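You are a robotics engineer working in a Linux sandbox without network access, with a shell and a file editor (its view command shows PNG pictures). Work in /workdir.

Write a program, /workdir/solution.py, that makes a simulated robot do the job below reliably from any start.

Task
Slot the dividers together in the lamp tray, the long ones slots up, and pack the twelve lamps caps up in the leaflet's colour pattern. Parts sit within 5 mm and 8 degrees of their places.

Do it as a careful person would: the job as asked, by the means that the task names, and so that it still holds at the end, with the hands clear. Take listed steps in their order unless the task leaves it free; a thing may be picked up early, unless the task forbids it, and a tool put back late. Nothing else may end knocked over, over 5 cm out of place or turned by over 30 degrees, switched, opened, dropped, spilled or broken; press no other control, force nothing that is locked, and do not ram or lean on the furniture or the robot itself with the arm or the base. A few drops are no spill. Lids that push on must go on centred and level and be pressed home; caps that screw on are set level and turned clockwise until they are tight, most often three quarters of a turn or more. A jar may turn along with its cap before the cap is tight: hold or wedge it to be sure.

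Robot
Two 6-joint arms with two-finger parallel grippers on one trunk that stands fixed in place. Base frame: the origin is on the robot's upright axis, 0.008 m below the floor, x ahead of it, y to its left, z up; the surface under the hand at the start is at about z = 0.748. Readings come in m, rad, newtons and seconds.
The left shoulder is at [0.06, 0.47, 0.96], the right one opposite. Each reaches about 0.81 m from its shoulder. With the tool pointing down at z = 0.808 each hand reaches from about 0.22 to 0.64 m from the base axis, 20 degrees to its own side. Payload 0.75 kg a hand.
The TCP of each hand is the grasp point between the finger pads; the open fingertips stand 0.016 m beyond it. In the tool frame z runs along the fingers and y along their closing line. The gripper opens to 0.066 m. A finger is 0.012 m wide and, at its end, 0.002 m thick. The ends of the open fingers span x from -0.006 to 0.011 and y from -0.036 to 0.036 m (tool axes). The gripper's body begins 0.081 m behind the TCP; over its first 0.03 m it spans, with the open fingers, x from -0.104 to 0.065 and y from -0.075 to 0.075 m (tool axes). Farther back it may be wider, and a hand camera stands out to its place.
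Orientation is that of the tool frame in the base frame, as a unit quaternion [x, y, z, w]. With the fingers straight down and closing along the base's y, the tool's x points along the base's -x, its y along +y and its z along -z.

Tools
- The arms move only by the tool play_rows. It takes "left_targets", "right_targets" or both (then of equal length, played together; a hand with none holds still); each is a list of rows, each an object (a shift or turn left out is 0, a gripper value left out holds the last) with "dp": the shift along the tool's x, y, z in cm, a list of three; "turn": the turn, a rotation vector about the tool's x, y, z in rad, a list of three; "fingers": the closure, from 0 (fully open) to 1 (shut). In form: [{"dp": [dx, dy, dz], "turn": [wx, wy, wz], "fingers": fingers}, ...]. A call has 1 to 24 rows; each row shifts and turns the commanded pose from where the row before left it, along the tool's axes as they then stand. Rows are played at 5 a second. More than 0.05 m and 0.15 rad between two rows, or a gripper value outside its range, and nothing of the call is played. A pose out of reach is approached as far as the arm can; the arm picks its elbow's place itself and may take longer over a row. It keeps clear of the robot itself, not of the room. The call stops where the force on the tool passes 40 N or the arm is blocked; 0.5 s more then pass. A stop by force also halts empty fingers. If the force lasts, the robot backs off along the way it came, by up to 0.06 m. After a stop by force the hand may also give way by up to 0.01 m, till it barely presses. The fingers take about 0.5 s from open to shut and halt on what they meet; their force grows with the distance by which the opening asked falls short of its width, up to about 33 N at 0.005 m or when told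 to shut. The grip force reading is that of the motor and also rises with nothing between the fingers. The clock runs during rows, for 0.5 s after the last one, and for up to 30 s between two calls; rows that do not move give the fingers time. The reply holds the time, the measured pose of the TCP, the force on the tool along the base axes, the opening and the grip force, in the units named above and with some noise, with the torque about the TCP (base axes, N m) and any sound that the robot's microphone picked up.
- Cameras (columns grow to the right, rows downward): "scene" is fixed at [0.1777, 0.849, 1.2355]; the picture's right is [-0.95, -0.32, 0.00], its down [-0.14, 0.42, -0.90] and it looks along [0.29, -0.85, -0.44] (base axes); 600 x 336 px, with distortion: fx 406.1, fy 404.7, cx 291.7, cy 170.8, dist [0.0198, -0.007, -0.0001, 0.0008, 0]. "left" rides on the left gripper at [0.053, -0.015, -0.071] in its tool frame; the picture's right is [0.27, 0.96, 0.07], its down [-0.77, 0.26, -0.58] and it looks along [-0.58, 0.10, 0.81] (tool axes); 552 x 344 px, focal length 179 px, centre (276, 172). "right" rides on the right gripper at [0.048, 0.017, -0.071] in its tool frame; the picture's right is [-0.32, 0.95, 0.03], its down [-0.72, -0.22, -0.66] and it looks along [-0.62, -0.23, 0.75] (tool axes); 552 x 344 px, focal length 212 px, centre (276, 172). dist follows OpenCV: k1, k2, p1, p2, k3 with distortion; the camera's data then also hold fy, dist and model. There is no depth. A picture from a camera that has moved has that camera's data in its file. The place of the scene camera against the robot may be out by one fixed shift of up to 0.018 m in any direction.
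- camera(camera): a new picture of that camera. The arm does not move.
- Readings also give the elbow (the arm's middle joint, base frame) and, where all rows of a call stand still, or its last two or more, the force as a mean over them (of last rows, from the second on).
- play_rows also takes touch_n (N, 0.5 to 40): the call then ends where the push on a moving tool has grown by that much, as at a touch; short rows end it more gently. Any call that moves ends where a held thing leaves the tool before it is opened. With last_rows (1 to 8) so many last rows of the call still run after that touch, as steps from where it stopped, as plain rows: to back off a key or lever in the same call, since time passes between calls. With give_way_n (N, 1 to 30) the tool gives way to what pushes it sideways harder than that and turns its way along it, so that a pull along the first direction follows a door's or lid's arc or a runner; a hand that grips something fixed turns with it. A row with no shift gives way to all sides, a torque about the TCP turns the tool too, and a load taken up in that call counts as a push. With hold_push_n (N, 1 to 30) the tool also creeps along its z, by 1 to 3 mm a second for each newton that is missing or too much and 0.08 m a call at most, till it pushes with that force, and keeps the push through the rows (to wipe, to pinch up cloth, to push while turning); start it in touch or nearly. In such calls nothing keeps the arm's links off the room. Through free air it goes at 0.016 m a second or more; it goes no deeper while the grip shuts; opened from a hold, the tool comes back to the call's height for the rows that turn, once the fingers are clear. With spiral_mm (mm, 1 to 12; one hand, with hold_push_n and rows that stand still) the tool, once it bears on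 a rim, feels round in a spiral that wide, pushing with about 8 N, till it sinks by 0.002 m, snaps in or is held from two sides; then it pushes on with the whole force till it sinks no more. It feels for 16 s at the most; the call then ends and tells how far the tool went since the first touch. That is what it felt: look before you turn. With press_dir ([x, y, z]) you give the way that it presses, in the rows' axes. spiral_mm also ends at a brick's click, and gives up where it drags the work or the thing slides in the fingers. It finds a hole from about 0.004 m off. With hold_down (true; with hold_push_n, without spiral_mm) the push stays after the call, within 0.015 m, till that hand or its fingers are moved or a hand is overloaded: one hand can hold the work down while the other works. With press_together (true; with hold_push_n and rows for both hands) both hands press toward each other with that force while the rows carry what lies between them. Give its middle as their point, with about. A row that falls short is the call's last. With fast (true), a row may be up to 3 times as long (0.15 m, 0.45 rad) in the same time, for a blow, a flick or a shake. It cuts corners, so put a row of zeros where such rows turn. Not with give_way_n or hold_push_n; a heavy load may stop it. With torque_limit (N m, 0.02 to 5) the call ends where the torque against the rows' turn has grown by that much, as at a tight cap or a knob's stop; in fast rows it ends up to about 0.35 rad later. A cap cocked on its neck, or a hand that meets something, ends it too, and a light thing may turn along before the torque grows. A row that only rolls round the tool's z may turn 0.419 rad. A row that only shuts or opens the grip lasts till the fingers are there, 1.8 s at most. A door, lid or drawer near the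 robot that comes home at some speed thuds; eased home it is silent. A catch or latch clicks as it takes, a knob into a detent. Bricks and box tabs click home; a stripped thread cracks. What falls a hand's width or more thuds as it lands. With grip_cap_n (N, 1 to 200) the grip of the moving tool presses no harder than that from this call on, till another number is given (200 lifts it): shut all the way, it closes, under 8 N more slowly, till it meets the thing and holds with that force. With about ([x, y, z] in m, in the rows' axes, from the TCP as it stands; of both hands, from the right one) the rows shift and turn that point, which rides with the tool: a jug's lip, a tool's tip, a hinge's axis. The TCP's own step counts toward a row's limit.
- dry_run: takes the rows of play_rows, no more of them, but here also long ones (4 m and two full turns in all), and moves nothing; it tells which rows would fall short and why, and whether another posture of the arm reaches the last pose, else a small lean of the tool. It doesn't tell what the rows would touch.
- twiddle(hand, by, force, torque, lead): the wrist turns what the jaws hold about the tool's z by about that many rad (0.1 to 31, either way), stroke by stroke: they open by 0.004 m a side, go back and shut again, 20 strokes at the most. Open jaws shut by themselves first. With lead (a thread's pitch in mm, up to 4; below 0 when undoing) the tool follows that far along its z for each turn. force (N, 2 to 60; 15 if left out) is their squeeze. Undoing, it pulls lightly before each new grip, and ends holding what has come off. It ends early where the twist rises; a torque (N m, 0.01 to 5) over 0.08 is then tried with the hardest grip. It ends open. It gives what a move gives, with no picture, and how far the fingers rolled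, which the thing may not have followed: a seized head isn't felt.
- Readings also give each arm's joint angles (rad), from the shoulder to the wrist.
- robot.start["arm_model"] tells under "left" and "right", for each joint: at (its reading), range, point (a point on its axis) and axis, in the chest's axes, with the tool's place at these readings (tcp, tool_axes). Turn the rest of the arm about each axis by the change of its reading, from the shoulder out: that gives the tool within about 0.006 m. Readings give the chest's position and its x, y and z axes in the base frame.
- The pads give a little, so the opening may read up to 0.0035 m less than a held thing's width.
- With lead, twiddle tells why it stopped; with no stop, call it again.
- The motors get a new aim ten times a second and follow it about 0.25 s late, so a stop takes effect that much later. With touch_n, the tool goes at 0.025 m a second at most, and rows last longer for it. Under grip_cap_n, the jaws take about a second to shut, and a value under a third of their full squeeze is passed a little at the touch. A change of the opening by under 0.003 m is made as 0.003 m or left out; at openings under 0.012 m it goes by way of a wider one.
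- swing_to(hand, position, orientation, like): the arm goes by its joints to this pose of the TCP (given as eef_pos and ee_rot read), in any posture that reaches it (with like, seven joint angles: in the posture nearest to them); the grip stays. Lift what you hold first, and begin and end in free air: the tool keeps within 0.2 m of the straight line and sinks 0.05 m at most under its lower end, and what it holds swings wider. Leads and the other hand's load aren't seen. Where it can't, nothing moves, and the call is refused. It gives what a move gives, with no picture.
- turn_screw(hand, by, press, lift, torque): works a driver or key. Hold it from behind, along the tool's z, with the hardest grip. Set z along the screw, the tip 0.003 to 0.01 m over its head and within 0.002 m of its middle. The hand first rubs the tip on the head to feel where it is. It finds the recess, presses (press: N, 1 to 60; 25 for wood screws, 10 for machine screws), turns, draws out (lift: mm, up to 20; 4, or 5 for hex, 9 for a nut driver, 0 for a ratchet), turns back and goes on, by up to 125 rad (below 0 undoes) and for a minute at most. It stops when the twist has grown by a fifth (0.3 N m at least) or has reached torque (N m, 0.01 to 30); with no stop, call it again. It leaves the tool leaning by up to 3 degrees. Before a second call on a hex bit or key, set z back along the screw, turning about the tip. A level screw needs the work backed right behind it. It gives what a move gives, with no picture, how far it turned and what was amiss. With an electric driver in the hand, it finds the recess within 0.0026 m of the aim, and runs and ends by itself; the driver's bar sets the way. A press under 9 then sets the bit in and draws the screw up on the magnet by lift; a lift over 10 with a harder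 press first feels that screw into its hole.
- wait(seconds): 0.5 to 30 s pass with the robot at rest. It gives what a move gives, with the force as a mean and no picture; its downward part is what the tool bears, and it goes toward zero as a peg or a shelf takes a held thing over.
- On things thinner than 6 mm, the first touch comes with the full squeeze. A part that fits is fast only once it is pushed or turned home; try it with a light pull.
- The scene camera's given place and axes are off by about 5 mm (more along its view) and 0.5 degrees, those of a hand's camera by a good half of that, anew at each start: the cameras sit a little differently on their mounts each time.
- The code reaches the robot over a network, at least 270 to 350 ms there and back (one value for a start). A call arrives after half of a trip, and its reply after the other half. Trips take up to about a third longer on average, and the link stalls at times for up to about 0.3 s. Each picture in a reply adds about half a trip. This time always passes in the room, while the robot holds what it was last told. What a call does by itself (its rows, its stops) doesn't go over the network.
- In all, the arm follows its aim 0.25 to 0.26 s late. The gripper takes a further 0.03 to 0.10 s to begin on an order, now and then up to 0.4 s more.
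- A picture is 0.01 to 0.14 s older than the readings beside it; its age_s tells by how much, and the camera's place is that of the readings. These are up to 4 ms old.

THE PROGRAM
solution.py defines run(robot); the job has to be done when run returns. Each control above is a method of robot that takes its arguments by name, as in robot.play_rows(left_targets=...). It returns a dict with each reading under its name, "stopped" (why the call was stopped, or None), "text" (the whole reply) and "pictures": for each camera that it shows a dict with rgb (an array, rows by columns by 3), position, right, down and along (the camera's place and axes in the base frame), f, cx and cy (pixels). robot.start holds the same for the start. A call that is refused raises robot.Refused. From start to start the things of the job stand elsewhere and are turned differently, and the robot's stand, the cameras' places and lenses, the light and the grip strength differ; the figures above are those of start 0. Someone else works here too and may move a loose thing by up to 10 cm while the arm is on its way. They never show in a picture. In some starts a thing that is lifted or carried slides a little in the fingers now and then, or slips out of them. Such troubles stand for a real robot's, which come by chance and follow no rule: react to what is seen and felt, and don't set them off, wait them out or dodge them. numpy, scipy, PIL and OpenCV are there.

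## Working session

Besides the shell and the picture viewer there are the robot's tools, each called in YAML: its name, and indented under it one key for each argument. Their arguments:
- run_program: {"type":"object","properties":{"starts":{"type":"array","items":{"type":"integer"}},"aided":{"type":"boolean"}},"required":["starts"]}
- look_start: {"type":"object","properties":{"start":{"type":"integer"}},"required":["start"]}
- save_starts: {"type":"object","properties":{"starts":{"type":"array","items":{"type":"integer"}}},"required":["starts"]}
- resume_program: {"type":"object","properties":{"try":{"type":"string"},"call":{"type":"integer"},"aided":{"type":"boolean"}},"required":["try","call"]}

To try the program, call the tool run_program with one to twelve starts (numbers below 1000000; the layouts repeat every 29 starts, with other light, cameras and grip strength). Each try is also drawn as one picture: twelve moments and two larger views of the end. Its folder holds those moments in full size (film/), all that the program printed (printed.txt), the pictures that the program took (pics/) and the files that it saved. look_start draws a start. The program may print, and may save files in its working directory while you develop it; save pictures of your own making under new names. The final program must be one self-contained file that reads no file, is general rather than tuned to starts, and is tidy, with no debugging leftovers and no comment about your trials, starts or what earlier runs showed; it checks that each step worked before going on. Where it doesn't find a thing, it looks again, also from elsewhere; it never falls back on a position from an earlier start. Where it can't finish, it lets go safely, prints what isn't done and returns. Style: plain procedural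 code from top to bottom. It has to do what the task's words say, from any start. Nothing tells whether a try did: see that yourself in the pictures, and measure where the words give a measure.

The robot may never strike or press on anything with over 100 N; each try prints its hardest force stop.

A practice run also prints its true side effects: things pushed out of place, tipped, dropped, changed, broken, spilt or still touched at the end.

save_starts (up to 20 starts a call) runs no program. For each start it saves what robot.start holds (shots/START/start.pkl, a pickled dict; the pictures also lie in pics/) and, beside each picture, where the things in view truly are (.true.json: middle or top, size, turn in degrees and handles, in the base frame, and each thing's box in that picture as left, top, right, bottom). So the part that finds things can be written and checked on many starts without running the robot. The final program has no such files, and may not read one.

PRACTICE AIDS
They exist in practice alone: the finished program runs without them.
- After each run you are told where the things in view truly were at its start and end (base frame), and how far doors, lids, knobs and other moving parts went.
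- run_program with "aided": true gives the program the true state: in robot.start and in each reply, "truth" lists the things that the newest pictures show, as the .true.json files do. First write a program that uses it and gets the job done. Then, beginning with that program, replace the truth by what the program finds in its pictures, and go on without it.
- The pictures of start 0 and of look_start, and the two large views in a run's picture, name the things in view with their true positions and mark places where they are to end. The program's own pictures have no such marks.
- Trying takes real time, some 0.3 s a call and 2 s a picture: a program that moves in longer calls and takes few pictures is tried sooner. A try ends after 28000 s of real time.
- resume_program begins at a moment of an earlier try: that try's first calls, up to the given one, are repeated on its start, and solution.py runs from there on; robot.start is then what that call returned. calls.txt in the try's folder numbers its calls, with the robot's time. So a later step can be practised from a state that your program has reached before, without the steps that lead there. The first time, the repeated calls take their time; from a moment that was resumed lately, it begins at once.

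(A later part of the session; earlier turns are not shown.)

```bash
cd /workdir/dev/src; cat 10_head.py 20_models.py 30_filter.py
```

```text
"""Slot the dividers together in the lamp tray and pack the lamps in the leaflet's pattern.

The hand cameras fit edge models of the tray, dividers, lamps and fingers. One Kalman filter holds
the poses of all things, their common scale, the table's height and the errors of both arms.
Grips are chosen by reach and clearance, and every step is checked in a new picture.
"""
from itertools import chain, islice, product
from types import SimpleNamespace

import cv2
import numpy as np
from scipy import ndimage
from scipy.spatial.transform import Rotation

MM = 0.001
X, Y, Z = np.eye(3)
HANDS = ("left", "right")
OTHER = {"left": "right", "right": "left"}
SIDE = {"left": 1, "right": -1}
COLOURS = ("red", "yellow", "blue")
KINDS = ("tray",) + 2 * ("long",) + 3 * ("short",) + 12 * ("lamp",)

# The robot.
UPPER_ARM = np.array([0.05955, 0.0, 0.3])
FOREARM = 0.3
WRIST_TO_TCP = 0.1998
JOINT_SIGNS = {"left": np.array([-1, 1, 1, -1, 1, -1]), "right": np.ones(6)}
STRETCH = 0.6  # the farthest that the wrist is taken from the shoulder
JOINT_LOW = np.array([-1.9, -1.2, 0.4, -2.2, 0.2, -2.9])
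JOINT_HIGH = np.array([1.9, 1.195, 2.8, 2.2, 2.1, 2.9])
LEAD = 0.001 * np.array([[-3, -90, -14, -3, -7, -3], [3, -5, 4, 3, 5, 3]])  # friction lag, backward and forward
FULL_OPENING = 0.066
FINGER_SECTIONS = MM * np.array([  # z, least x, greatest x, thickness
    [17, -2, 8.5, 2], [-32, -20, 18, 23], [-44, -25, 27, 25], [-55, -28, 29, 26], [-63, -25, 23, 26],
    [-80, -25, 23, 26]])
HAND_BOXES = MM * np.array([  # rail, camera, bracket, motors
    [[-38, -77, -105], [20, 77, -81]], [[42, -30, -111], [68, 30, -64]], [[-114, -28, -138], [-38, 28, -95]],
    [[-35, -38, -225], [30, 38, -105]]])
TRUNK = np.array([[[-0.2, -0.7, 0], [0.176, 0.7, 0.85]]] + [  # where the robot lets no hand go
    [[-0.2, y - 0.11, 0], [x, y + 0.11, z]] for y in (-0.47, 0.47) for x, z in ((0.2, 0.85), (0.16, 0.95))])
PAD = MM * np.array([3, 0, 8])  # the middle of the pads in the tool frame

# The parts at scale 1. Their origin is the middle of the underside, x runs along their length.
TRAY = MM * np.array([110.5, 80.55, 49.7])  # half length, half width, height
TRAY_INSIDE = MM * np.array([102.85, 76.7, 3.8])  # half length, half width, floor
PITCH = 52.2 * MM
CELLS = np.array([[column - 1.5, 1 - row] for row in range(3) for column in range(4)])  # in pitches
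HALF_LENGTH = {"long": 105.8 * MM, "short": 75.7 * MM}
DIVIDER_HEIGHT = 55.8 * MM
HALF_CARD = 2.0 * MM
HALF_SLOT = 2.67 * MM
LAMP_BODY = MM * np.array([[16, 0], [20.4, 1.8], [21.8, 5.1], [22, 28], [21.8, 48.6], [20.9, 53.4], [19.6, 56.2],
                           [16.3, 58.1]])  # radius, height
LAMP_NECK = MM * np.array([[16.7, 58.1], [13.3, 78]])
LAMP_CAP = MM * np.array([[13, 78], [13, 95.5], [6, 104], [2.6, 104.8]])
LAMP_RADIUS = 22 * MM
LAMP_HEIGHT = 105 * MM
RACK = MM * np.array([  # the plate and the two combs under a divider
    [[-62, -21, -5], [62, 21, 0]], [[-60, -21, 0], [-36, 21, 19]], [[36, -21, 0], [60, 21, 19]]])

# The filter's state: scale, table height, then per arm its blocks, then six values per thing.
SCALE, TABLE = 0, 1
BLOCKS = {hand: {name: slice(first + a, first + b) for name, a, b in (
    ("base", 0, 6), ("joints", 6, 12), ("mount", 12, 18), ("shake", 18, 24), ("bloom", 24, 26))}
    for hand, first in zip(HANDS, (2, 28))}
ARM_DOUBT = np.r_[[0.008] * 3, [0.008] * 3, [0.015] * 3, [0.05] * 3, [0.004] * 3, [0.006] * 3,
                  [0.0003] * 3, [0.0012] * 3, 0.15, 0.15]


# ---------------------------------------------------------------- poses and the arms' kinematics

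def rigid(shift=(0, 0, 0), turn=(0, 0, 0)):
    pose = np.eye(4)
    pose[:3, :3] = cv2.Rodrigues(np.array(turn, float))[0]
    pose[:3, 3] = shift
    return pose


def inverse(pose):
    back = np.eye(4)
    back[:3, :3] = pose[:3, :3].T
    back[:3, 3] = -pose[:3, 3] @ pose[:3, :3]
    return back


def apply(pose, points):
    return points @ pose[:3, :3].T + pose[:3, 3]


def nudged(pose, step):
    return pose @ rigid(step[:3], step[3:])


def shifted(pose, shift):
    moved = pose.copy()
    moved[:3, 3] += shift
    return moved


def step_between(start, end):
    """The shift and turn that lead from one pose to another, along the axes of the first."""
    change = inverse(start) @ end
    return np.r_[change[:3, 3], Rotation.from_matrix(change[:3, :3]).as_rotvec()]


def norm(vectors):
    return np.sqrt(np.square(vectors).sum(-1))


def unit(vectors):
    return vectors / (norm(vectors)[..., None] + 1e-12)


def adjoint(pose):
    """Maps a small step along a pose's own axes to the same motion about the world's origin."""
    axes = pose[:3, :3]
    return np.block([[axes, np.cross(pose[:3, 3], axes.T).T], [np.zeros((3, 3)), axes]])


def arm_frames(joints):
    """The frames of the six joints and of the tool, seen from the shoulder."""
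    frames, frame = [], np.eye(4)
    for link, axis, angle in zip((0 * Z, 0 * Z, UPPER_ARM, FOREARM * Z, 0 * Z, 0 * Z), (Z, Y, Y, Z, Y, Z), joints):
        frame = frame @ rigid(link, axis * angle)
        frames.append(frame)
    return frames + [frame @ rigid(WRIST_TO_TCP * Z)]


def arm_joints(tool):
    """The joint angles, elbow up, for a tool pose seen from the shoulder. Too far gives a stretched arm."""
    wrist = tool[:3, 3] - WRIST_TO_TCP * tool[:3, 2]
    upper, crank = norm(UPPER_ARM), np.arctan2(UPPER_ARM[0], UPPER_ARM[2])
    bend = np.arccos(np.clip((wrist @ wrist - upper ** 2 - FOREARM ** 2) / (2 * upper * FOREARM), -1, 1))
    waist = np.arctan2(wrist[1], wrist[0])
    lean = np.arctan2(norm(wrist[:2]), wrist[2]) - np.arctan2(FOREARM * np.sin(bend), upper + FOREARM * np.cos(bend))
    rest = (rigid(turn=waist * Z) @ rigid(turn=(lean + bend) * Y))[:3, :3].T @ tool[:3, :3]
    return np.array([waist, lean - crank, bend + crank, np.arctan2(rest[1, 2], rest[0, 2]),
                     np.arccos(np.clip(rest[2, 2], -1, 1)), np.arctan2(rest[2, 1], -rest[2, 0])])


def shoulder_pose(job, hand):
    return nudged(rigid(job.shoulder[hand]), job.state[BLOCKS[hand]["base"]])


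def read_pose(job, hand):
    return rigid(job.reading[hand + "_eef_pos"], Rotation.from_quat(job.reading[hand + "_ee_rot"]).as_rotvec())


def read_joints(job, hand):
    return np.delete(job.reading[hand + "_joint angles"], 2) * JOINT_SIGNS[hand]


def true_frames(job, hand, joints):
    """Where the joints and the tool truly are when the motors read these angles."""
    shoulder = shoulder_pose(job, hand)
    return [shoulder @ frame for frame in arm_frames(joints + job.state[BLOCKS[hand]["joints"]])]


def tool_pose(job, hand):
    """Where the tool truly is now."""
    joints = read_joints(job, hand)
    rounding = inverse(shifted(arm_frames(joints)[-1], job.shoulder[hand])) @ job.read[hand]
    return nudged(true_frames(job, hand, joints)[-1] @ rounding, job.state[BLOCKS[hand]["shake"]])


def motor_joints(job, hand, tool):
    """The motor angles that truly bring the tool to this pose."""
    tool = nudged(tool, -job.state[BLOCKS[hand]["shake"]])
    return arm_joints(inverse(shoulder_pose(job, hand)) @ tool) - job.state[BLOCKS[hand]["joints"]]


def joint_margin(joints):
    return min((joints - JOINT_LOW).min(), (JOINT_HIGH - joints).min())


def reaches(job, hand, tool):
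    return joint_margin(motor_joints(job, hand, tool)) >= 0.012
# ---------------------------------------------------------------- shapes of the things

BRIGHT, EITHER = 0, -1  # Kinds of edge. Kinds 1 to 3 are the rims of the three colours.


def crease(start, end, first, second, hollow=False, lit=False):
    """Points along a straight edge between two faces with these normals. Lit: the first is the brighter one."""
    start, end = np.array(start, float), np.array(end, float)
    count = max(2, int(norm(end - start) / (1.5 * MM)))
    points = start + np.arange(1, count)[:, None] / count * (end - start)
    return np.c_[points, np.tile(np.r_[(end - start) / count, first, second, hollow, lit], (count - 1, 1))]


def tray_creases():
    length, width, height = TRAY
    inner_x, inner_y, floor = TRAY_INSIDE
    mouths = [-inner_y] + [side * PITCH / 2 + rim * 5.5 * MM for side in (-1, 1) for rim in (-1, 1)] + [inner_y]
    edges = []
    for a in (-1, 1):
        edges += [crease([-length, a * width, height], [length, a * width, height], Z, a * Y),
                  crease([a * length, -width, height], [a * length, width, height], Z, a * X)]
        for level, hollow in ((height, False), (floor, True)):
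            edges.append(crease([-inner_x, a * inner_y, level], [inner_x, a * inner_y, level], Z, -a * Y, hollow))
            edges += [crease([a * inner_x, low, level], [a * inner_x, high, level], Z, -a * X, hollow)
                      for low, high in zip(mouths[::2], mouths[1::2])]
        for side, rim in product((-1, 1), (-1, 1)):
            y = side * PITCH / 2 + rim * HALF_SLOT
            edges.append(crease([a * inner_x, y, 8 * MM], [a * inner_x, y, 42 * MM], -a * X, -rim * Y, lit=True))
    return np.vstack(edges)


def divider_outline(kind):
    """The divider's outline as (x, z) corners, anticlockwise."""
    half, height = HALF_LENGTH[kind], DIVIDER_HEIGHT
    notch = np.array([[-6 * MM, 0], [-HALF_SLOT, 5 * MM], [-HALF_SLOT, height / 2]])
    notch = np.vstack([notch, notch[::-1] * [-1, 1]])
    below = [notch + [x * PITCH, 0] for x in (-0.5, 0.5)] if kind == "short" else []
    above = [[x * PITCH, height] - notch for x in (1, 0, -1)] if kind == "long" else []
    end = np.array([[half - 3 * MM, 0], [half, 6 * MM], [half, height]])
    return np.vstack(below + [end] + above + [end[::-1] * [-1, 1]])


def divider_creases(kind):
    corners = np.insert(divider_outline(kind), 1, 0, axis=1)
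    edges = []
    for a in (-1, 1):
        edges += [crease(start + a * HALF_CARD * Y, end + a * HALF_CARD * Y, unit(np.cross(Y, end - start)), a * Y)
                  for start, end in zip(corners, np.roll(corners, -1, axis=0))]
        tip = np.array([a * HALF_LENGTH[kind], 0, DIVIDER_HEIGHT])
        edges.append(crease(tip - HALF_CARD * Y, tip + HALF_CARD * Y, Z, a * X))
    return np.vstack(edges)


def rings(profile, count=60):
    """The points of a body of revolution, ring by ring."""
    angles = np.arange(count) * 2 * np.pi / count
    return np.vstack([np.c_[r * np.cos(angles), r * np.sin(angles), np.full(count, z)] for r, z in profile])


def solid_boxes(kind):
    """The tray's walls or a divider as boxes: least and greatest corner."""
    if kind != "tray":
        return np.array([[[-HALF_LENGTH[kind], -HALF_CARD, 0], [HALF_LENGTH[kind], HALF_CARD, DIVIDER_HEIGHT]]])
    (x, y, z), (inner_x, inner_y, _) = TRAY, TRAY_INSIDE
    return np.array([[[-x, inner_y, 0], [x, y, z]], [[-x, -y, 0], [x, -inner_y, z]],
                     [[inner_x, -y, 0], [x, y, z]], [[-x, -y, 0], [-inner_x, y, z]]])


CREASES = {"tray": tray_creases(), "long": divider_creases("long"), "short": divider_creases("short")}
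BOXES = {kind: solid_boxes(kind) for kind in CREASES}
LAMP_RINGS = [rings(profile) for profile in (LAMP_BODY, LAMP_NECK, LAMP_CAP)]


def card_edges(kind, eye, up):
    """The edges of a cardboard part that show from this eye: point, tangent, bright side, kind.

    The light comes from above, so of two faces the one that looks more upward is the brighter.
    """
    table = CREASES[kind]
    points, first, second = table[:, :3], table[:, 6:9], table[:, 9:12]
    hollow, lit = table[:, 12] > 0, table[:, 13] > 0
    view = unit(eye - points)
    facing = np.c_[(first * view).sum(1), (second * view).sum(1)]
    light = np.where(facing > 0.05, np.c_[first @ up + lit, second @ up], -9.0)
    both = facing.min(1) > 0.05
    clear = light.max(1) - np.where(both, light.min(1), 0) > 0.6
    toward = np.where((light.argmax(1) == 0)[:, None], second, first) * np.where(hollow, 1, -1)[:, None]
    shown = np.where(hollow, both, np.where(lit, facing[:, 0], facing.max(1)) > 0.1) & (clear | ~both)
    return np.c_[table[:, :6], toward, np.where(clear, BRIGHT, EITHER)][shown]


def lamp_edges(colour, eye):
    """The outlines of a lamp's body, neck and cap and the rings between them, as seen from this eye."""
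    ahead = unit(LAMP_HEIGHT / 2 * Z - eye)
    across = np.linalg.svd(ahead[None])[2][1:]
    kind = 1 + COLOURS.index(colour)
    edges = []
    for points, part_kind in zip(LAMP_RINGS, (kind, EITHER, EITHER)):
        rays = points - eye
        flat = rays @ across.T / np.maximum(rays @ ahead, MM)[:, None]
        hull = points[cv2.convexHull(np.float32(flat * 1000), returnPoints=False)[:, 0]]
        hull = np.vstack([hull, hull[:1]])
        walked = np.r_[0, np.cumsum(norm(np.diff(hull, axis=0)))]
        line = np.column_stack([np.interp(np.linspace(0, walked[-1], 141), walked, column) for column in hull.T])
        middle = (line[1:] + line[:-1]) / 2
        outline = np.c_[middle, np.diff(line, axis=0), points.mean(0) - middle, np.full(140, part_kind)]
        joined = np.abs(middle[:, 2:] - LAMP_NECK[:, 1]).min(1) < 0.5 * MM
        edges.append(outline[~joined])
    for ring, ring_kind in zip(np.split(LAMP_RINGS[1], 2), (kind, EITHER)):
        outward = unit(ring * [1, 1, 0])
        rim = np.c_[ring, np.roll(ring, -1, axis=0) - ring, 0.15 * outward - Z, np.full(len(ring), ring_kind)]
        edges.append(rim[(unit(eye - ring) * (outward + 0.1 * Z)).sum(1) > 0.1])
    return np.vstack(edges)


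def finger_edges(opening, eye):
    """The straight stretches of the fingers' outline, in the tool frame."""
    edges = []
    for side in (-1, 1):
        stretches = [([8.3, 2.3, 15], [15.75, 18.6, -22], [0.3, 1, 0.5])]
        if opening > 0.02 and eye[1] * side < opening / 2 - 0.008:
            stretches += [([-2.6, 0.4, 15], [-22.2, 5.75, -40], [-0.3, -1, 0]),
                          ([-0.5, 0.2, 16.8], [7.5, 0.5, 17.5], [0, 0, 1])]
        for start, end, outward in stretches:
            start, end = (MM * np.array([start, end]) + opening / 2 * Y) * [1, side, 1]
            edges.append(crease(start, end, np.multiply(outward, [1, side, 1]), 0 * Z)[:, :10])
    return np.vstack(edges)


def behind_boxes(boxes, eye, points, margin):
    """Which points these boxes, grown by a margin, hide from the eye."""
    rays = points - eye + 1e-9
    a, b = (boxes[:, :1] - margin - eye) / rays, (boxes[:, 1:] + margin - eye) / rays
    enter, leave = np.minimum(a, b).max(2), np.maximum(a, b).min(2)
    return ((enter < leave) & (enter < 1) & (leave > 0)).any(0)


def hidden_by(kind, eye, points, own):
    """Which points a thing hides from the eye, all in the thing's frame at scale 1. Own: they lie on it."""
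    if kind in BOXES:
        return behind_boxes(BOXES[kind], eye, points, -0.3 * MM if own else 1.2 * MM)
    rays = points - eye + 1e-9
    hidden = np.zeros(len(points), bool)
    for radius, low, high in MM * np.array([[23, 0, 56], [16, 58.5, 77], [14.2, 78.5, 102]]):
        a, b = (low - eye[2]) / rays[:, 2], (high - eye[2]) / rays[:, 2]
        enter, leave = np.clip(np.minimum(a, b), 0, 1), np.clip(np.maximum(a, b), 0, 1)
        closest = np.clip(-(rays[:, :2] @ eye[:2]) / np.square(rays[:, :2]).sum(1), enter, leave)
        itself = own & (points[:, 2] > low - 0.6 * MM) & (points[:, 2] < high + 3.1 * MM)
        hidden |= (enter < leave) & (norm(eye[:2] + closest[:, None] * rays[:, :2]) < radius) & ~itself
    return hidden
# ---------------------------------------------------------------- what is known of the scene

def new_job(robot):
    """All that the program knows. Every thing starts as lost."""
    start = robot.start
    doubt = np.r_[0.06, 0.012, ARM_DOUBT, ARM_DOUBT]
    things = [SimpleNamespace(kind=kind, colour=None, carrier="table", local=np.eye(4), lost=True, sightings=0,
                              misses=0, support=0.0, shown=0.0, seat=None, block=slice(first, first + 6))
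              for kind, first in zip(KINDS, len(doubt) + 6 * np.arange(len(KINDS)))]
    doubt = np.r_[doubt, np.full(6 * len(things), MM)]
    job = SimpleNamespace(robot=robot, reading=start, read={}, aim={}, shoulder={}, mount={}, adrift=set(HANDS),
                          lead={hand: LEAD.copy() for hand in HANDS}, random=np.random.default_rng(0),
                          state=np.r_[1.0, 0.742, np.zeros(len(doubt) - 2)], doubt=np.diag(doubt ** 2),
                          things=things, tray=things[0], fixtures=[], leaflet=None, pattern=None, ground=None,
                          target=None, failed=[], searches=0)
    for hand in HANDS:
        model = start["arm_model"][hand]
        job.shoulder[hand] = np.add(start["chest position"], model["point"][1])
        turn = Rotation.from_matrix(np.transpose(model["tool_axes"])).as_rotvec()
        job.read[hand] = rigid(start[hand + "_eef_pos"], turn)
        job.aim[hand] = read_joints(job, hand)
        job.mount[hand] = inverse(job.read[hand]) @ given_camera(start["pictures"][hand])
    return job


def given_camera(picture):
    axes = np.column_stack([picture["right"], picture["down"], picture["along"]])
    return rigid(picture["position"], Rotation.from_matrix(axes).as_rotvec())


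def mount_pose(job, hand):
    return nudged(np.eye(4), job.state[BLOCKS[hand]["mount"]]) @ job.mount[hand]


def carrier_pose(job, carrier):
    """The pose of what a thing rests on or is held by: the table, the tray or a hand."""
    if carrier == "table":
        return rigid(job.state[TABLE] * Z)
    return pose_of(job, job.tray) if carrier == "tray" else tool_pose(job, carrier)


def pose_of(job, thing):
    return carrier_pose(job, thing.carrier) @ thing.local


def carrier_motion(job, carrier):
    """How a carrier moves with each value of the state."""
    if carrier == "tray":
        return thing_motion(job, job.tray)
    motion = np.zeros((6, len(job.state)))
    if carrier == "table":
        motion[2, TABLE] = 1
        return motion
    frames = true_frames(job, carrier, read_joints(job, carrier))
    motion[:, BLOCKS[carrier]["base"]] = adjoint(shoulder_pose(job, carrier))
    motion[:, BLOCKS[carrier]["joints"]] = np.column_stack(
        [adjoint(frame)[:, axis] for frame, axis in zip(frames, (5, 4, 4, 5, 4, 5))])
    motion[:, BLOCKS[carrier]["shake"]] = adjoint(frames[-1])
    return motion


def thing_motion(job, thing):
    motion = carrier_motion(job, thing.carrier)
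    motion[:, thing.block] = adjoint(pose_of(job, thing))
    return motion


def forget(job, block, spread):
    """Starts a block of the state afresh. The columns of spread are its independent likely errors."""
    job.state[block] = job.doubt[block, :] = job.doubt[:, block] = 0
    loosen(job, block, spread)


def loosen(job, block, spread):
    job.doubt[block, block] += spread @ spread.T + 1e-10 * np.eye(len(spread))


def sliding(shift, turn, lift=0.0, tip=0.0):
    """The spread of a pose that is free to slide and turn on its underside."""
    return np.diag([shift, shift, lift, tip, tip, turn])


def slipping(thing, shift, turn):
    """The spread of a held thing that is free to slide and turn between the pads."""
    across = 0.4 if thing.kind == "lamp" else 0.1
    spread = np.diag([shift, 0.1 * shift, shift, across * turn, turn, across * turn])
    return adjoint(inverse(thing.local) @ rigid(PAD)) @ spread


def rest_on(job, thing, carrier, spread, pose=None):
    """Notes that a thing now goes with this carrier."""
    pose = pose_of(job, thing) if pose is None else pose
    thing.local = inverse(carrier_pose(job, carrier)) @ pose
    thing.carrier, thing.lost, thing.misses = carrier, False, 0
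    forget(job, thing.block, spread)


def correct(job, change):
    job.state += change
    for thing in job.things:
        thing.local = nudged(thing.local, job.state[thing.block])
        job.state[thing.block] = 0


def snapshot(job):
    return job.state.copy(), job.doubt.copy(), [dict(vars(thing)) for thing in job.things]


def restore(job, saved):
    job.state, job.doubt = saved[0].copy(), saved[1].copy()
    for thing, values in zip(job.things, saved[2]):
        vars(thing).update(values)


def middle_of(job, thing):
    height = {"lamp": LAMP_HEIGHT, "tray": TRAY[2]}.get(thing.kind, DIVIDER_HEIGHT)
    return apply(pose_of(job, thing), height / 2 * job.state[SCALE] * Z)


def present(job, *kinds):
    return [thing for thing in job.things if not thing.lost and (not kinds or thing.kind in kinds)]


def held_by(job, hand):
    return next((thing for thing in present(job) if thing.carrier == hand), None)
```

```bash
cd /workdir/dev/src; cat 40_track.py 50_room.py
```

```text
# ---------------------------------------------------------------- fitting the shapes to a picture

PLAIN = 12  # so many marks of a thing have to show for a verdict on it
SUPPORTED = 0.6  # and this share of them has to lie on edges
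TABLE_GRID = np.array(list(product(np.arange(0.24, 0.66, 0.015), np.arange(-0.51, 0.52, 0.015))))


def new_view(job, hand, picture):
    """A hand camera's picture with the channels in which edges are sought."""
    job.read[hand] = given_camera(picture) @ inverse(job.mount[hand])
    rgb = np.float32(picture["rgb"])
    smooth = cv2.GaussianBlur(rgb, (0, 0), 0.6)
    red, green, blue = smooth.transpose(2, 0, 1)
    weights = np.float32([0.35, 0.5, 0.15])
    light = cv2.GaussianBlur(255 * (rgb / 255) ** 2.2 @ weights, (0, 0), 0.6)
    view = SimpleNamespace(
        hand=hand, rgb=smooth, grey=smooth @ weights, focal=picture["f"], size=np.array(rgb.shape[1::-1]),
        centre=np.array([picture["cx"], picture["cy"]]) - 0.5, opening=job.reading[hand + "_opening"],
        squeezing=job.reading[hand + "_finger_force"] > 1, screens=arm_solids(job, OTHER[hand]) + job.fixtures[:1],
        channels=np.dstack([light, red - np.maximum(green, blue), np.minimum(red, green) - blue,
                            blue - (red + green) / 2]))
    view.colours = np.clip(view.channels[..., 1:] / (view.grey[..., None] + 8) * 5 - 1.7, 0, 1)
    place_view(job, view)
    pixels, depths = project(view, np.insert(TABLE_GRID, 2, job.state[TABLE], axis=1))
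    greys = values_at(view.grey, pixels)[in_picture(view, pixels, depths) & (values_at(view.fingers, pixels) == 0)]
    view.card = 1.75 * np.percentile(np.r_[greys, [80] * 10], 40)  # Cardboard that faces up is brighter than this.
    return view


def place_view(job, view):
    """Brings the view's pose and its mask of the fingers up to date with the state."""
    tool = tool_pose(job, view.hand)
    view.pose = tool @ mount_pose(job, view.hand)
    mask = np.zeros(view.grey.shape, np.uint8)
    for side in (-1, 1):
        corners = np.array([[[x, side * (view.opening / 2 + y), z] for x in (low, high) for y in (0, thickness)]
                            for z, low, high, thickness in FINGER_SECTIONS])
        pixels = np.int32(np.round(project(view, apply(tool, corners))[0]))
        for near, far in zip(pixels, pixels[1:]):
            cv2.fillConvexPoly(mask, cv2.convexHull(np.vstack([near, far])), 1)
    view.fingers = cv2.dilate(mask, np.ones((7, 7)))


def project(view, points):
    """The pixels and depths of points in the world."""
    local = (points - view.pose[:3, 3]) @ view.pose[:3, :3]
    return local[..., :2] / np.maximum(local[..., 2:], MM) * view.focal + view.centre, local[..., 2]


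def rays_of(view, pixels):
    flat = (np.asarray(pixels, float) - view.centre) / view.focal
    return unit(np.insert(flat, 2, 1, axis=-1) @ view.pose[:3, :3].T)


def on_level(view, pixels, height):
    """Where the rays of these pixels come down to a height."""
    rays = rays_of(view, pixels)
    return view.pose[:3, 3] + rays * (height - view.pose[2, 3]) / np.minimum(rays[..., 2:], -0.01)


def values_at(image, pixels, outside=0):
    grid = np.float32(pixels).reshape(len(pixels), -1, 2)
    smooth = cv2.INTER_NEAREST if image.dtype == np.uint8 else cv2.INTER_CUBIC
    values = cv2.remap(image, grid, None, smooth, borderValue=outside)
    return values.reshape(pixels.shape[:-1] + image.shape[2:])


def in_picture(view, pixels, depths):
    return (depths > 0.02) & (pixels > 4).all(-1) & (pixels < view.size - 5).all(-1)


def edge_marks(view, edges, pose, scale):
    """Marks some pixels apart along the edges in the picture: point, pixel, normal, kind."""
    points = apply(pose, edges[:, :3] * scale)
    pixels, depths = project(view, points)
    along = 10 * (project(view, points + 0.1 * edges[:, 3:6] @ pose[:3, :3].T)[0] - pixels)
    toward = project(view, points + MM * unit(edges[:, 6:9]) @ pose[:3, :3].T)[0] - pixels
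    normals = unit(along[:, ::-1] * [1, -1])
    normals *= np.where((normals * toward).sum(1) < 0, -1, 1)[:, None]
    shown = in_picture(view, pixels, depths)
    spaced = np.diff(np.floor(np.cumsum(norm(along) * shown) / 3), prepend=0) > 0
    return np.c_[points, pixels, normals, edges[:, 9]][shown & spaced]


def unhidden(job, view, points, owner=None):
    """Which points show in the view: not behind the fingers, the other arm, the leaflet or a thing."""
    pixels, depths = project(view, points)
    shown = in_picture(view, pixels, depths)
    if not shown.any():
        return shown
    shown &= values_at(view.fingers, pixels, 1) == 0
    eye, scale = view.pose[:3, 3], job.state[SCALE]
    for screen in view.screens:
        shown &= ~behind_boxes(screen.boxes, apply(screen.back, eye), apply(screen.back, points), 3 * MM)
    carriers = {carrier: carrier_pose(job, carrier) for carrier in {thing.carrier for thing in present(job)}}
    for thing in present(job):
        back = inverse(carriers[thing.carrier] @ thing.local)
        shown &= ~hidden_by(thing.kind, apply(back, eye) / scale, apply(back, points) / scale, thing is owner)
    return shown


def thing_marks(job, view, thing):
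    pose, scale = pose_of(job, thing), job.state[SCALE]
    eye = apply(inverse(pose), view.pose[:3, 3]) / scale
    edges = lamp_edges(thing.colour, eye) if thing.kind == "lamp" else card_edges(thing.kind, eye, pose[2, :3])
    marks = edge_marks(view, edges[norm(edges[:, :3] - eye) > 0.05], pose, scale)
    if len(marks) and thing.carrier in HANDS:  # A bright edge doesn't show against other cardboard.
        inside, outside = (values_at(view.grey, marks[:, 3:5] + side * marks[:, 5:7]) for side in (1.5, -1.5))
        marks = marks[(marks[:, 7] != BRIGHT) | (outside < np.maximum(0.93 * inside, view.card))]
    return marks[unhidden(job, view, marks[:, :3], thing)]


def finger_marks(job, view):
    edges = finger_edges(view.opening, mount_pose(job, view.hand)[:3, 3])
    return edge_marks(view, edges, tool_pose(job, view.hand), 1.0)


def edge_peaks(view, marks, reach, masked=True):
    """Along each mark's normal, at half-pixel steps: where an edge of its kind peaks, and how clearly."""
    steps = np.arange(-reach - 1, reach + 1.1, 0.5)
    normals, kinds = marks[:, None, 5:7], marks[:, 7].astype(int)
    pixels = marks[:, None, 3:5] + steps[:, None] * normals
    tangents = normals[..., ::-1] * [1, -1]
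    profiles = sum(values_at(view.channels, pixels + k * tangents) for k in (-1, 0, 1)) / 3
    level = np.where(kinds[:, None] > 0, 0.1 * values_at(view.grey, pixels) + 3, 0.17 * profiles[..., 0] + 1.7)
    profiles = profiles[np.arange(len(marks)), :, np.maximum(kinds, 0)]
    slopes = profiles[:, 2:] - profiles[:, :-2]
    slopes[kinds == EITHER] = np.abs(slopes[kinds == EITHER])
    before, here, after = slopes[:, :-2], slopes[:, 1:-1], slopes[:, 2:]
    usable = (pixels[:, 2:-2] > 3).all(-1) & (pixels[:, 2:-2] < view.size - 4).all(-1)
    if masked:
        usable &= values_at(view.fingers, pixels[:, 2:-2], 1) == 0
    clearness = np.clip(here / np.maximum(level[:, 2:-2], 1) - 0.3, 0, 1) * (usable & (here > before) & (here >= after))
    fine = 0.25 * np.clip((before - after) / np.minimum(before - 2 * here + after, -1e-6), -1, 1)
    return steps[2:-2] + fine, clearness


def nearest_edges(view, marks, reach, masked=True):
    offsets, clearness = edge_peaks(view, marks, reach, masked)
    best = np.arange(len(marks)), np.argmax(clearness * np.exp(-np.square(offsets / reach)), axis=1)
    return offsets[best], clearness[best]


def mark_trust(marks):
    return np.where(marks[:, 7] == EITHER, 0.3, 1.0)


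def support_of(view, marks, least=0.1):
    """The share of the marks that lie on an edge of their kind."""
    if len(marks) == 0:
        return 0.0
    offsets, clearness = nearest_edges(view, marks, 2)
    tolerance = np.maximum(0.6 * MM * view.focal / norm(marks[:, :3] - view.pose[:3, 3]), 1)
    return np.average((np.abs(offsets) < tolerance) & (clearness > least), weights=mark_trust(marks))


def mark_slopes(view, marks):
    """By how many pixels each mark moves along its normal for a small motion about the world's origin."""
    local = (marks[:, :3] - view.pose[:3, 3]) @ view.pose[:3, :3]
    normals = marks[:, 5:7]
    slopes = view.focal / local[:, 2:] * np.c_[normals, -(normals * local[:, :2]).sum(1) / local[:, 2]]
    slopes = slopes @ view.pose[:3, :3].T
    return np.c_[slopes, np.cross(marks[:, :3], slopes)]


def state_slopes(job, view, thing, marks):
    """By how many pixels each mark of a thing (None: the fingers) moves with each value of the state."""
    blocks = BLOCKS[view.hand]
    motion = np.zeros((6, len(job.state)))
    if thing is not None:
        motion = thing_motion(job, thing) - carrier_motion(job, view.hand)
    motion[:, blocks["mount"]] -= adjoint(tool_pose(job, view.hand))
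    moving = mark_slopes(view, marks)
    slopes = moving @ motion
    if thing is not None:
        slopes[:, SCALE] = (moving[:, :3] * (marks[:, :3] - pose_of(job, thing)[:3, 3])).sum(1) / job.state[SCALE]
    slopes[:, blocks["bloom"]] = -1.0 * np.c_[marks[:, 7] == BRIGHT, marks[:, 7] > 0]
    return slopes


def best_draw(job, view, marks, slopes, masked=True):
    """Searches, coarse to fine, for the unit-normal draw whose motion lays the most marks on edges."""
    width = np.percentile(norm(slopes), 80)
    reach = int(np.clip(3.5 * width, 4, 60))
    clearness = edge_peaks(view, marks, reach, masked)[1] * mark_trust(marks)[:, None]
    count, rows = slopes.shape[1], np.arange(len(marks))[:, None]
    draws = np.vstack([np.zeros(count), 1.2 * job.random.normal(size=(300 * count, count))])
    blur = np.clip(width / 3, 0.9, 6)
    while True:
        lags = np.arange(-int(5 * blur), int(5 * blur) + 1) / 2
        gain = np.exp(ndimage.grey_dilation(np.log(clearness + 1e-4), structure=-0.5 * (lags[None] / blur) ** 2))
        gain[:, [0, -1]] = 0
        columns = np.clip(np.round(2 * (slopes @ draws.T + reach)).astype(int), 0, 4 * reach)
        best = draws[np.argsort(0.7 * np.square(draws).sum(1) - gain[rows, columns].sum(0))[:20]]
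        if blur < 1:
            return best[0]
        scatter = np.linalg.cholesky(np.linalg.inv(4 * np.eye(count) + 3 * slopes.T @ slopes / len(marks) / blur ** 2))
        draws = np.vstack([best, np.repeat(best, 6 * count, axis=0)])
        draws[20:] += job.random.normal(size=draws[20:].shape) @ scatter.T
        blur *= 0.72


def robust_fit(slopes, offsets, weights, tolerance, pull):
    """Least squares with a unit prior centred on pull, in which stray marks count for little."""
    draw = np.zeros(slopes.shape[1])
    for _ in range(4):
        trusted = weights / (1 + np.square((offsets - slopes @ draw) / tolerance))
        information = np.eye(len(draw)) + slopes.T @ (slopes * trusted[:, None])
        draw = np.linalg.solve(information, slopes.T @ (trusted * offsets) + pull)
    return draw, information


def end_support(job, view, divider):
    """How well the picture bears out that a divider's top edge runs up to its ends and no farther."""
    pose, scale, least = pose_of(job, divider), job.state[SCALE], 1.0
    for end, (near, far) in product((-1, 1), ((-3, -18), (4, 18), (18, 36))):
        tip = np.array([end * HALF_LENGTH[divider.kind], 0, DIVIDER_HEIGHT])
        edges = [crease(corner + end * near * MM * X, corner + end * far * MM * X, unit(tip - corner), 0 * Z)[:, :10]
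                 for corner in (tip - HALF_CARD * Y, tip + HALF_CARD * Y)]
        marks = edge_marks(view, np.vstack(edges), pose, scale)
        marks = marks[unhidden(job, view, marks[:, :3], divider)]
        if len(marks) >= 3:
            least = min(least, 1 - support_of(view, marks, 0.95) if near > 0 else support_of(view, marks))
    return least


def rate(job, view, thing):
    """Notes how much of a thing should show in the view, and how well the picture bears that out."""
    marks = thing_marks(job, view, thing)
    thing.support, thing.shown = support_of(view, marks), mark_trust(marks).sum()
    rims = marks[marks[:, 7] > 0]
    if len(rims):
        tint = values_at(view.colours, rims[:, 3:5] + 3 * rims[:, 5:7])[:, COLOURS.index(thing.colour)]
        thing.support *= min(1, 0.3 + 2 * tint.mean())
    elif thing.kind == "lamp":
        thing.shown = min(thing.shown, PLAIN - 1)
    elif thing.kind in HALF_LENGTH and thing.carrier == "table" and len(marks):
        thing.support = min(thing.support, 0.3 + end_support(job, view, thing))
    bright = marks[marks[:, 7] == BRIGHT]
    if len(bright) and thing.carrier == "table":
        lit = values_at(view.grey, bright[:, 3:5] + bright[:, 5:7]) > view.card
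        thing.support *= min(1, 0.45 + 1.5 * lit.mean())


def is_seen(thing):
    """Whether the last view showed the thing plainly where it is thought to be."""
    return not thing.lost and thing.shown >= PLAIN and thing.support >= SUPPORTED


def pull_in(job, view, things):
    """While the camera's pose is uncertain by pixels, searches widely for it. None stands for the fingers."""
    groups = [(thing, finger_marks(job, view) if thing is None else thing_marks(job, view, thing)) for thing in things]
    groups = [(thing, marks) for thing, marks in groups if len(marks)]
    total = sum(len(marks) for _, marks in groups)
    change = np.zeros(len(job.state))
    if total >= 30:
        root = np.linalg.cholesky(job.doubt)
        stride = 1 + total // 400
        marks = np.vstack([marks for _, marks in groups])[::stride]
        slopes = np.vstack([state_slopes(job, view, *group) for group in groups])[::stride] @ root
        sizes, ways = np.linalg.eigh(slopes.T @ slopes / len(marks) + np.eye(len(root)))
        ways = ways.T[sizes > 1.36][-7:]
        if len(ways):
            change = root @ ways.T @ best_draw(job, view, marks, slopes @ ways.T, things[0] is not None)
            correct(job, change)
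            place_view(job, view)
    return change


def absorb(job, view, things, change):
    """The filter's update with these things' edges. Change: what the search has moved the state by."""
    root = np.linalg.cholesky(job.doubt)
    moved = np.linalg.solve(root, change)
    information = np.eye(len(root))
    bloom = BLOCKS[view.hand]["bloom"]
    for reach in (4, 2.5, 1.5):
        rows = []
        for thing in things:
            marks = finger_marks(job, view) if thing is None else thing_marks(job, view, thing)
            if len(marks):
                slopes = state_slopes(job, view, thing, marks)
                offsets, clearness = nearest_edges(view, marks, reach, thing is not None)
                weights = clearness * mark_trust(marks) * (0.1 if thing is None else 1.0)
                rows.append(np.c_[offsets - slopes[:, bloom] @ job.state[bloom], weights, slopes @ root])
        if rows:
            rows = np.vstack(rows)
            draw, information = robust_fit(rows[:, 2:], rows[:, 0], rows[:, 1], reach / 3, -moved)
            moved += draw
            correct(job, root @ draw)
            place_view(job, view)
    half = np.linalg.solve(np.linalg.cholesky(information), root.T)
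    job.doubt = half.T @ half


def fit(job, view, things):
    absorb(job, view, things, pull_in(job, view, things))


def trial(job, view, thing, pose, carrier, spread, sighted=False):
    """Fits a thing afresh from a pose. Gives the support and the resulting state, and leaves the state as it was.

    Sighted: the pose comes from this view, so it tells where the thing is in the picture and not on the table.
    """
    before = snapshot(job)
    rest_on(job, thing, carrier, spread, pose)
    if sighted:
        thing.sightings = 0
        loosen(job, thing.block, np.vstack([0.1 * pose[:2, :3].T, np.zeros((3, 2))]))
        middle = middle_of(job, thing)
        pixel, depth = project(view, middle)
        slopes = state_slopes(job, view, thing, np.c_[[np.r_[middle, pixel]] * 2, np.eye(2), [EITHER] * 2])
        gain = job.doubt @ slopes.T
        job.doubt -= gain @ np.linalg.solve(slopes @ gain + np.eye(2) * (7 * MM * view.focal / depth) ** 2, gain.T)
    fit(job, view, [thing] + [other for other in present(job) if thing is job.tray and other.carrier == "tray"])
    rate(job, view, thing)
    result = thing.support * (thing.shown >= PLAIN), snapshot(job)
    restore(job, before)
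    place_view(job, view)
    return result


def adopt(job, view, trials, least):
    """Takes over the best of these trials if it has this much support."""
    best = 0, None
    for result in trials:
        best = max(best, result, key=lambda entry: entry[0])
        if best[0] > 0.88:
            break
    if best[0] >= least:
        restore(job, best[1])
        place_view(job, view)
    return best[0] >= least


def follow_up(job, view, thing):
    """Seeks a thing that fits badly close to where it was."""
    if thing.carrier in HANDS:
        spreads = [slipping(thing, 3 * MM, 0.06), slipping(thing, 7 * MM, 0.25)]
    elif thing is job.tray:
        spreads = [sliding(3 * MM, 0.03), sliding(12 * MM, 0.1)]
    else:
        spreads = [sliding(4 * MM, 0.04, MM, 0.02), sliding(9 * MM, 0.1, 5 * MM, 0.1)]
    pose = pose_of(job, thing)
    adopt(job, view, (trial(job, view, thing, pose, thing.carrier, spread) for spread in spreads),
          max(SUPPORTED + 0.05, thing.support + 0.15))


def sight_doubt(job, view):
    """By how many pixels the uncertain pose of the camera moves the things that it should show."""
    doubts = []
    for thing in present(job):
        marks = thing_marks(job, view, thing)
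        if len(marks) and thing.carrier not in HANDS:
            slopes = state_slopes(job, view, thing, marks)
            doubts.append(np.sqrt((slopes @ job.doubt * slopes).sum(1).mean()))
    return min(doubts, default=0.0)


def track(job, view):
    """Brings the state up to date with a view, follows things that were nudged and notes those that are gone.

    False where the view couldn't be matched to what is known.
    """
    for hand in HANDS:
        forget(job, BLOCKS[hand]["shake"], np.diag(ARM_DOUBT[18:24]))
        loosen(job, BLOCKS[hand]["joints"], 1e-4 * np.eye(6))
    for thing in present(job):
        loosen(job, thing.block, slipping(thing, MM, 0.015) if thing.carrier in HANDS else sliding(0.2 * MM, 0.002))
    place_view(job, view)
    if not view.squeezing and view.opening > 2 * MM:
        fit(job, view, [None])
    before, unsure = snapshot(job), job.pattern is None and sight_doubt(job, view) > 1.5
    absorb(job, view, present(job), pull_in(job, view, [thing for thing in present(job) if thing.carrier not in HANDS]))
    for thing in present(job):
        rate(job, view, thing)
    if unsure and sum(thing.shown * (thing.support - 0.55) for thing in present(job)) < 8:
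        restore(job, before)
        place_view(job, view)
        return False
    for thing in present(job):
        if thing.carrier == "tray":
            rate(job, view, thing)
            if job.tray.misses:
                continue
        if thing.shown >= PLAIN and thing.support < 0.72 and thing.seat is None:
            follow_up(job, view, thing)
        if is_seen(thing):
            thing.sightings, thing.misses = thing.sightings + 1, 0
        elif thing.shown >= (4 if thing is job.tray else 1.5) * PLAIN and thing.support < 0.4:
            thing.misses += 1 if thing.support > 0.2 or thing.carrier == "tray" else 2
            thing.lost = thing.misses >= 2 and thing.carrier not in HANDS and thing.seat is None
    return True
# ---------------------------------------------------------------- clearance

ROOMY = 30 * MM  # More clearance than this isn't measured.


def shell_points(low, high, spacing):
    """Points on the surface of a box."""
    grid = np.array(list(product(*(np.linspace(a, b, 2 + int((b - a) / spacing)) for a, b in zip(low, high)))))
    return np.unique(grid[((grid == low) | (grid == high)).any(1)], axis=0)


def finger_points():
    points = []
    for z in MM * np.r_[17:-24:-4, -28:-81:-8]:
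        low, high, thickness = (np.interp(-z, -FINGER_SECTIONS[:, 0], column) for column in FINGER_SECTIONS.T[1:])
        points.append(np.insert(shell_points([low, 0], [high, thickness], 12 * MM), 2, z, axis=1))
    return np.vstack(points)


FINGER_POINTS = finger_points()
BODY_POINTS = np.vstack([shell_points(low, high, 16 * MM) for low, high in HAND_BOXES])
SURFACES = {kind: np.vstack([shell_points(low, high, 10 * MM) for low, high in BOXES[kind]]) for kind in BOXES}
SURFACES["lamp"] = rings(np.vstack([LAMP_BODY, LAMP_CAP]), 12)
LAMP_DISCS = MM * np.array([[[-22, 0], [22, 56]], [[-16.5, 56], [16.5, 78]], [[-13, 78], [13, 103]]])


def hand_points(opening):
    finger = FINGER_POINTS + opening / 2 * Y
    return np.vstack([BODY_POINTS, finger, finger * [1, -1, 1]])


def surface_points(job, kind, pose):
    return apply(pose, SURFACES[kind] * job.state[SCALE])


def moving_points(job, hand):
    """The hand as it is now and what it holds, in the tool frame."""
    load = held_by(job, hand)
    points = hand_points(job.reading[hand + "_opening"])
    return points if load is None else np.vstack([points, surface_points(job, load.kind, load.local)])


def solid(boxes, pose, owner=None):
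    """An obstacle made of boxes, or of discs where they are given as radius and height."""
    low, high = boxes[:, 0].min(0)[[0, -2, -1]], boxes[:, 1].max(0)[[0, -2, -1]]
    corners = apply(pose, np.array(list(product(*zip(low, high)))))
    return SimpleNamespace(boxes=boxes, back=inverse(pose), owner=owner,
                           low=corners.min(0) - ROOMY, high=corners.max(0) + ROOMY)


def part_solid(job, kind, pose, owner=None):
    return solid(BOXES.get(kind, LAMP_DISCS) * job.state[SCALE], pose, owner)


def hand_solid(tool, opening):
    fingers = []
    for z in MM * np.r_[9:-33:-8, -80]:
        low, high, thickness = (np.interp(min(-z, 55 * MM), -FINGER_SECTIONS[:, 0], column)
                                for column in FINGER_SECTIONS.T[1:])
        front = fingers[-1][0][2] if fingers else FINGER_SECTIONS[0, 0]
        fingers.append([[low, -opening / 2 - thickness, z], [high, opening / 2 + thickness, front]])
    return solid(np.vstack([HAND_BOXES, fingers]), tool)


def arm_solids(job, hand, tool=None):
    """A hand and its forearm as obstacles: where they are, or with the tool at this pose."""
    frames = true_frames(job, hand, read_joints(job, hand) if tool is None else motor_joints(job, hand, tool))
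    forearm = np.array([[[-0.04, -0.04, -0.03], [0.04, 0.04, FOREARM + 0.03]]])
    return [hand_solid(frames[-1], job.reading[hand + "_opening"]), solid(forearm, frames[2])]


def room_of(job, without=()):
    """The obstacles, the table first."""
    table = solid(np.array([[[0, -1.5, -0.5], [1.5, 1.5, 0]]]), carrier_pose(job, "table"))
    return [table, solid(TRUNK, rigid())] + job.fixtures + [
        part_solid(job, thing.kind, pose_of(job, thing), thing) for thing in present(job)
        if not any(thing is other for other in without)]


def distances(obstacle, points):
    local = apply(obstacle.back, points)
    if obstacle.boxes.shape[2] == 2:
        local = np.c_[norm(local[:, :2]), local[:, 2]]
    beyond = np.maximum(obstacle.boxes[:, None, 0] - local, local - obstacle.boxes[:, None, 1])
    return (norm(np.maximum(beyond, 0)) + np.minimum(beyond.max(2), 0)).min(0)


def clearance(room, points):
    least, low, high = ROOMY, points.min(0), points.max(0)
    points = points[np.argsort(points[:, 2])]
    for obstacle in room:
        if (obstacle.low < high).all() and (obstacle.high > low).all():
            near = points[:np.searchsorted(points[:, 2], obstacle.high[2])]
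            near = near[((near > obstacle.low) & (near < obstacle.high)).all(1)]
            least = distances(obstacle, near).min(initial=least)
    return least


def swept(poses, points):
    return np.vstack([apply(pose, points) for pose in poses])


def wrist_of(job, hand, tool):
    return tool[:3, 3] - WRIST_TO_TCP * tool[:3, 2] - job.shoulder[hand] - job.state[BLOCKS[hand]["base"]][:3]


def drawn_in(job, hand, tool, stretch=STRETCH):
    """The pose moved level toward the shoulder as far as the arm's length asks for."""
    wrist = wrist_of(job, hand, tool)
    excess = norm(wrist[:2]) - np.sqrt(max(stretch ** 2 - wrist[2] ** 2, 0.01))
    return shifted(tool, -max(excess, 0) * unit(wrist * [1, 1, 0]))


def lift_needed(job, tool, points):
    """How far the tool has to rise for these of its points to pass over standing lamps."""
    return job.state[TABLE] + LAMP_HEIGHT * job.state[SCALE] + ROOMY - apply(tool, points)[:, 2].min()


def column_over(job, hand, tool, lift):
    """Poses from this one upward, as straight as the arm's length allows."""
    return [drawn_in(job, hand, shifted(tool, height * Z))
            for height in np.linspace(0, max(lift, 0), 1 + int(np.ceil(max(lift, 0) / 0.025)))]
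```

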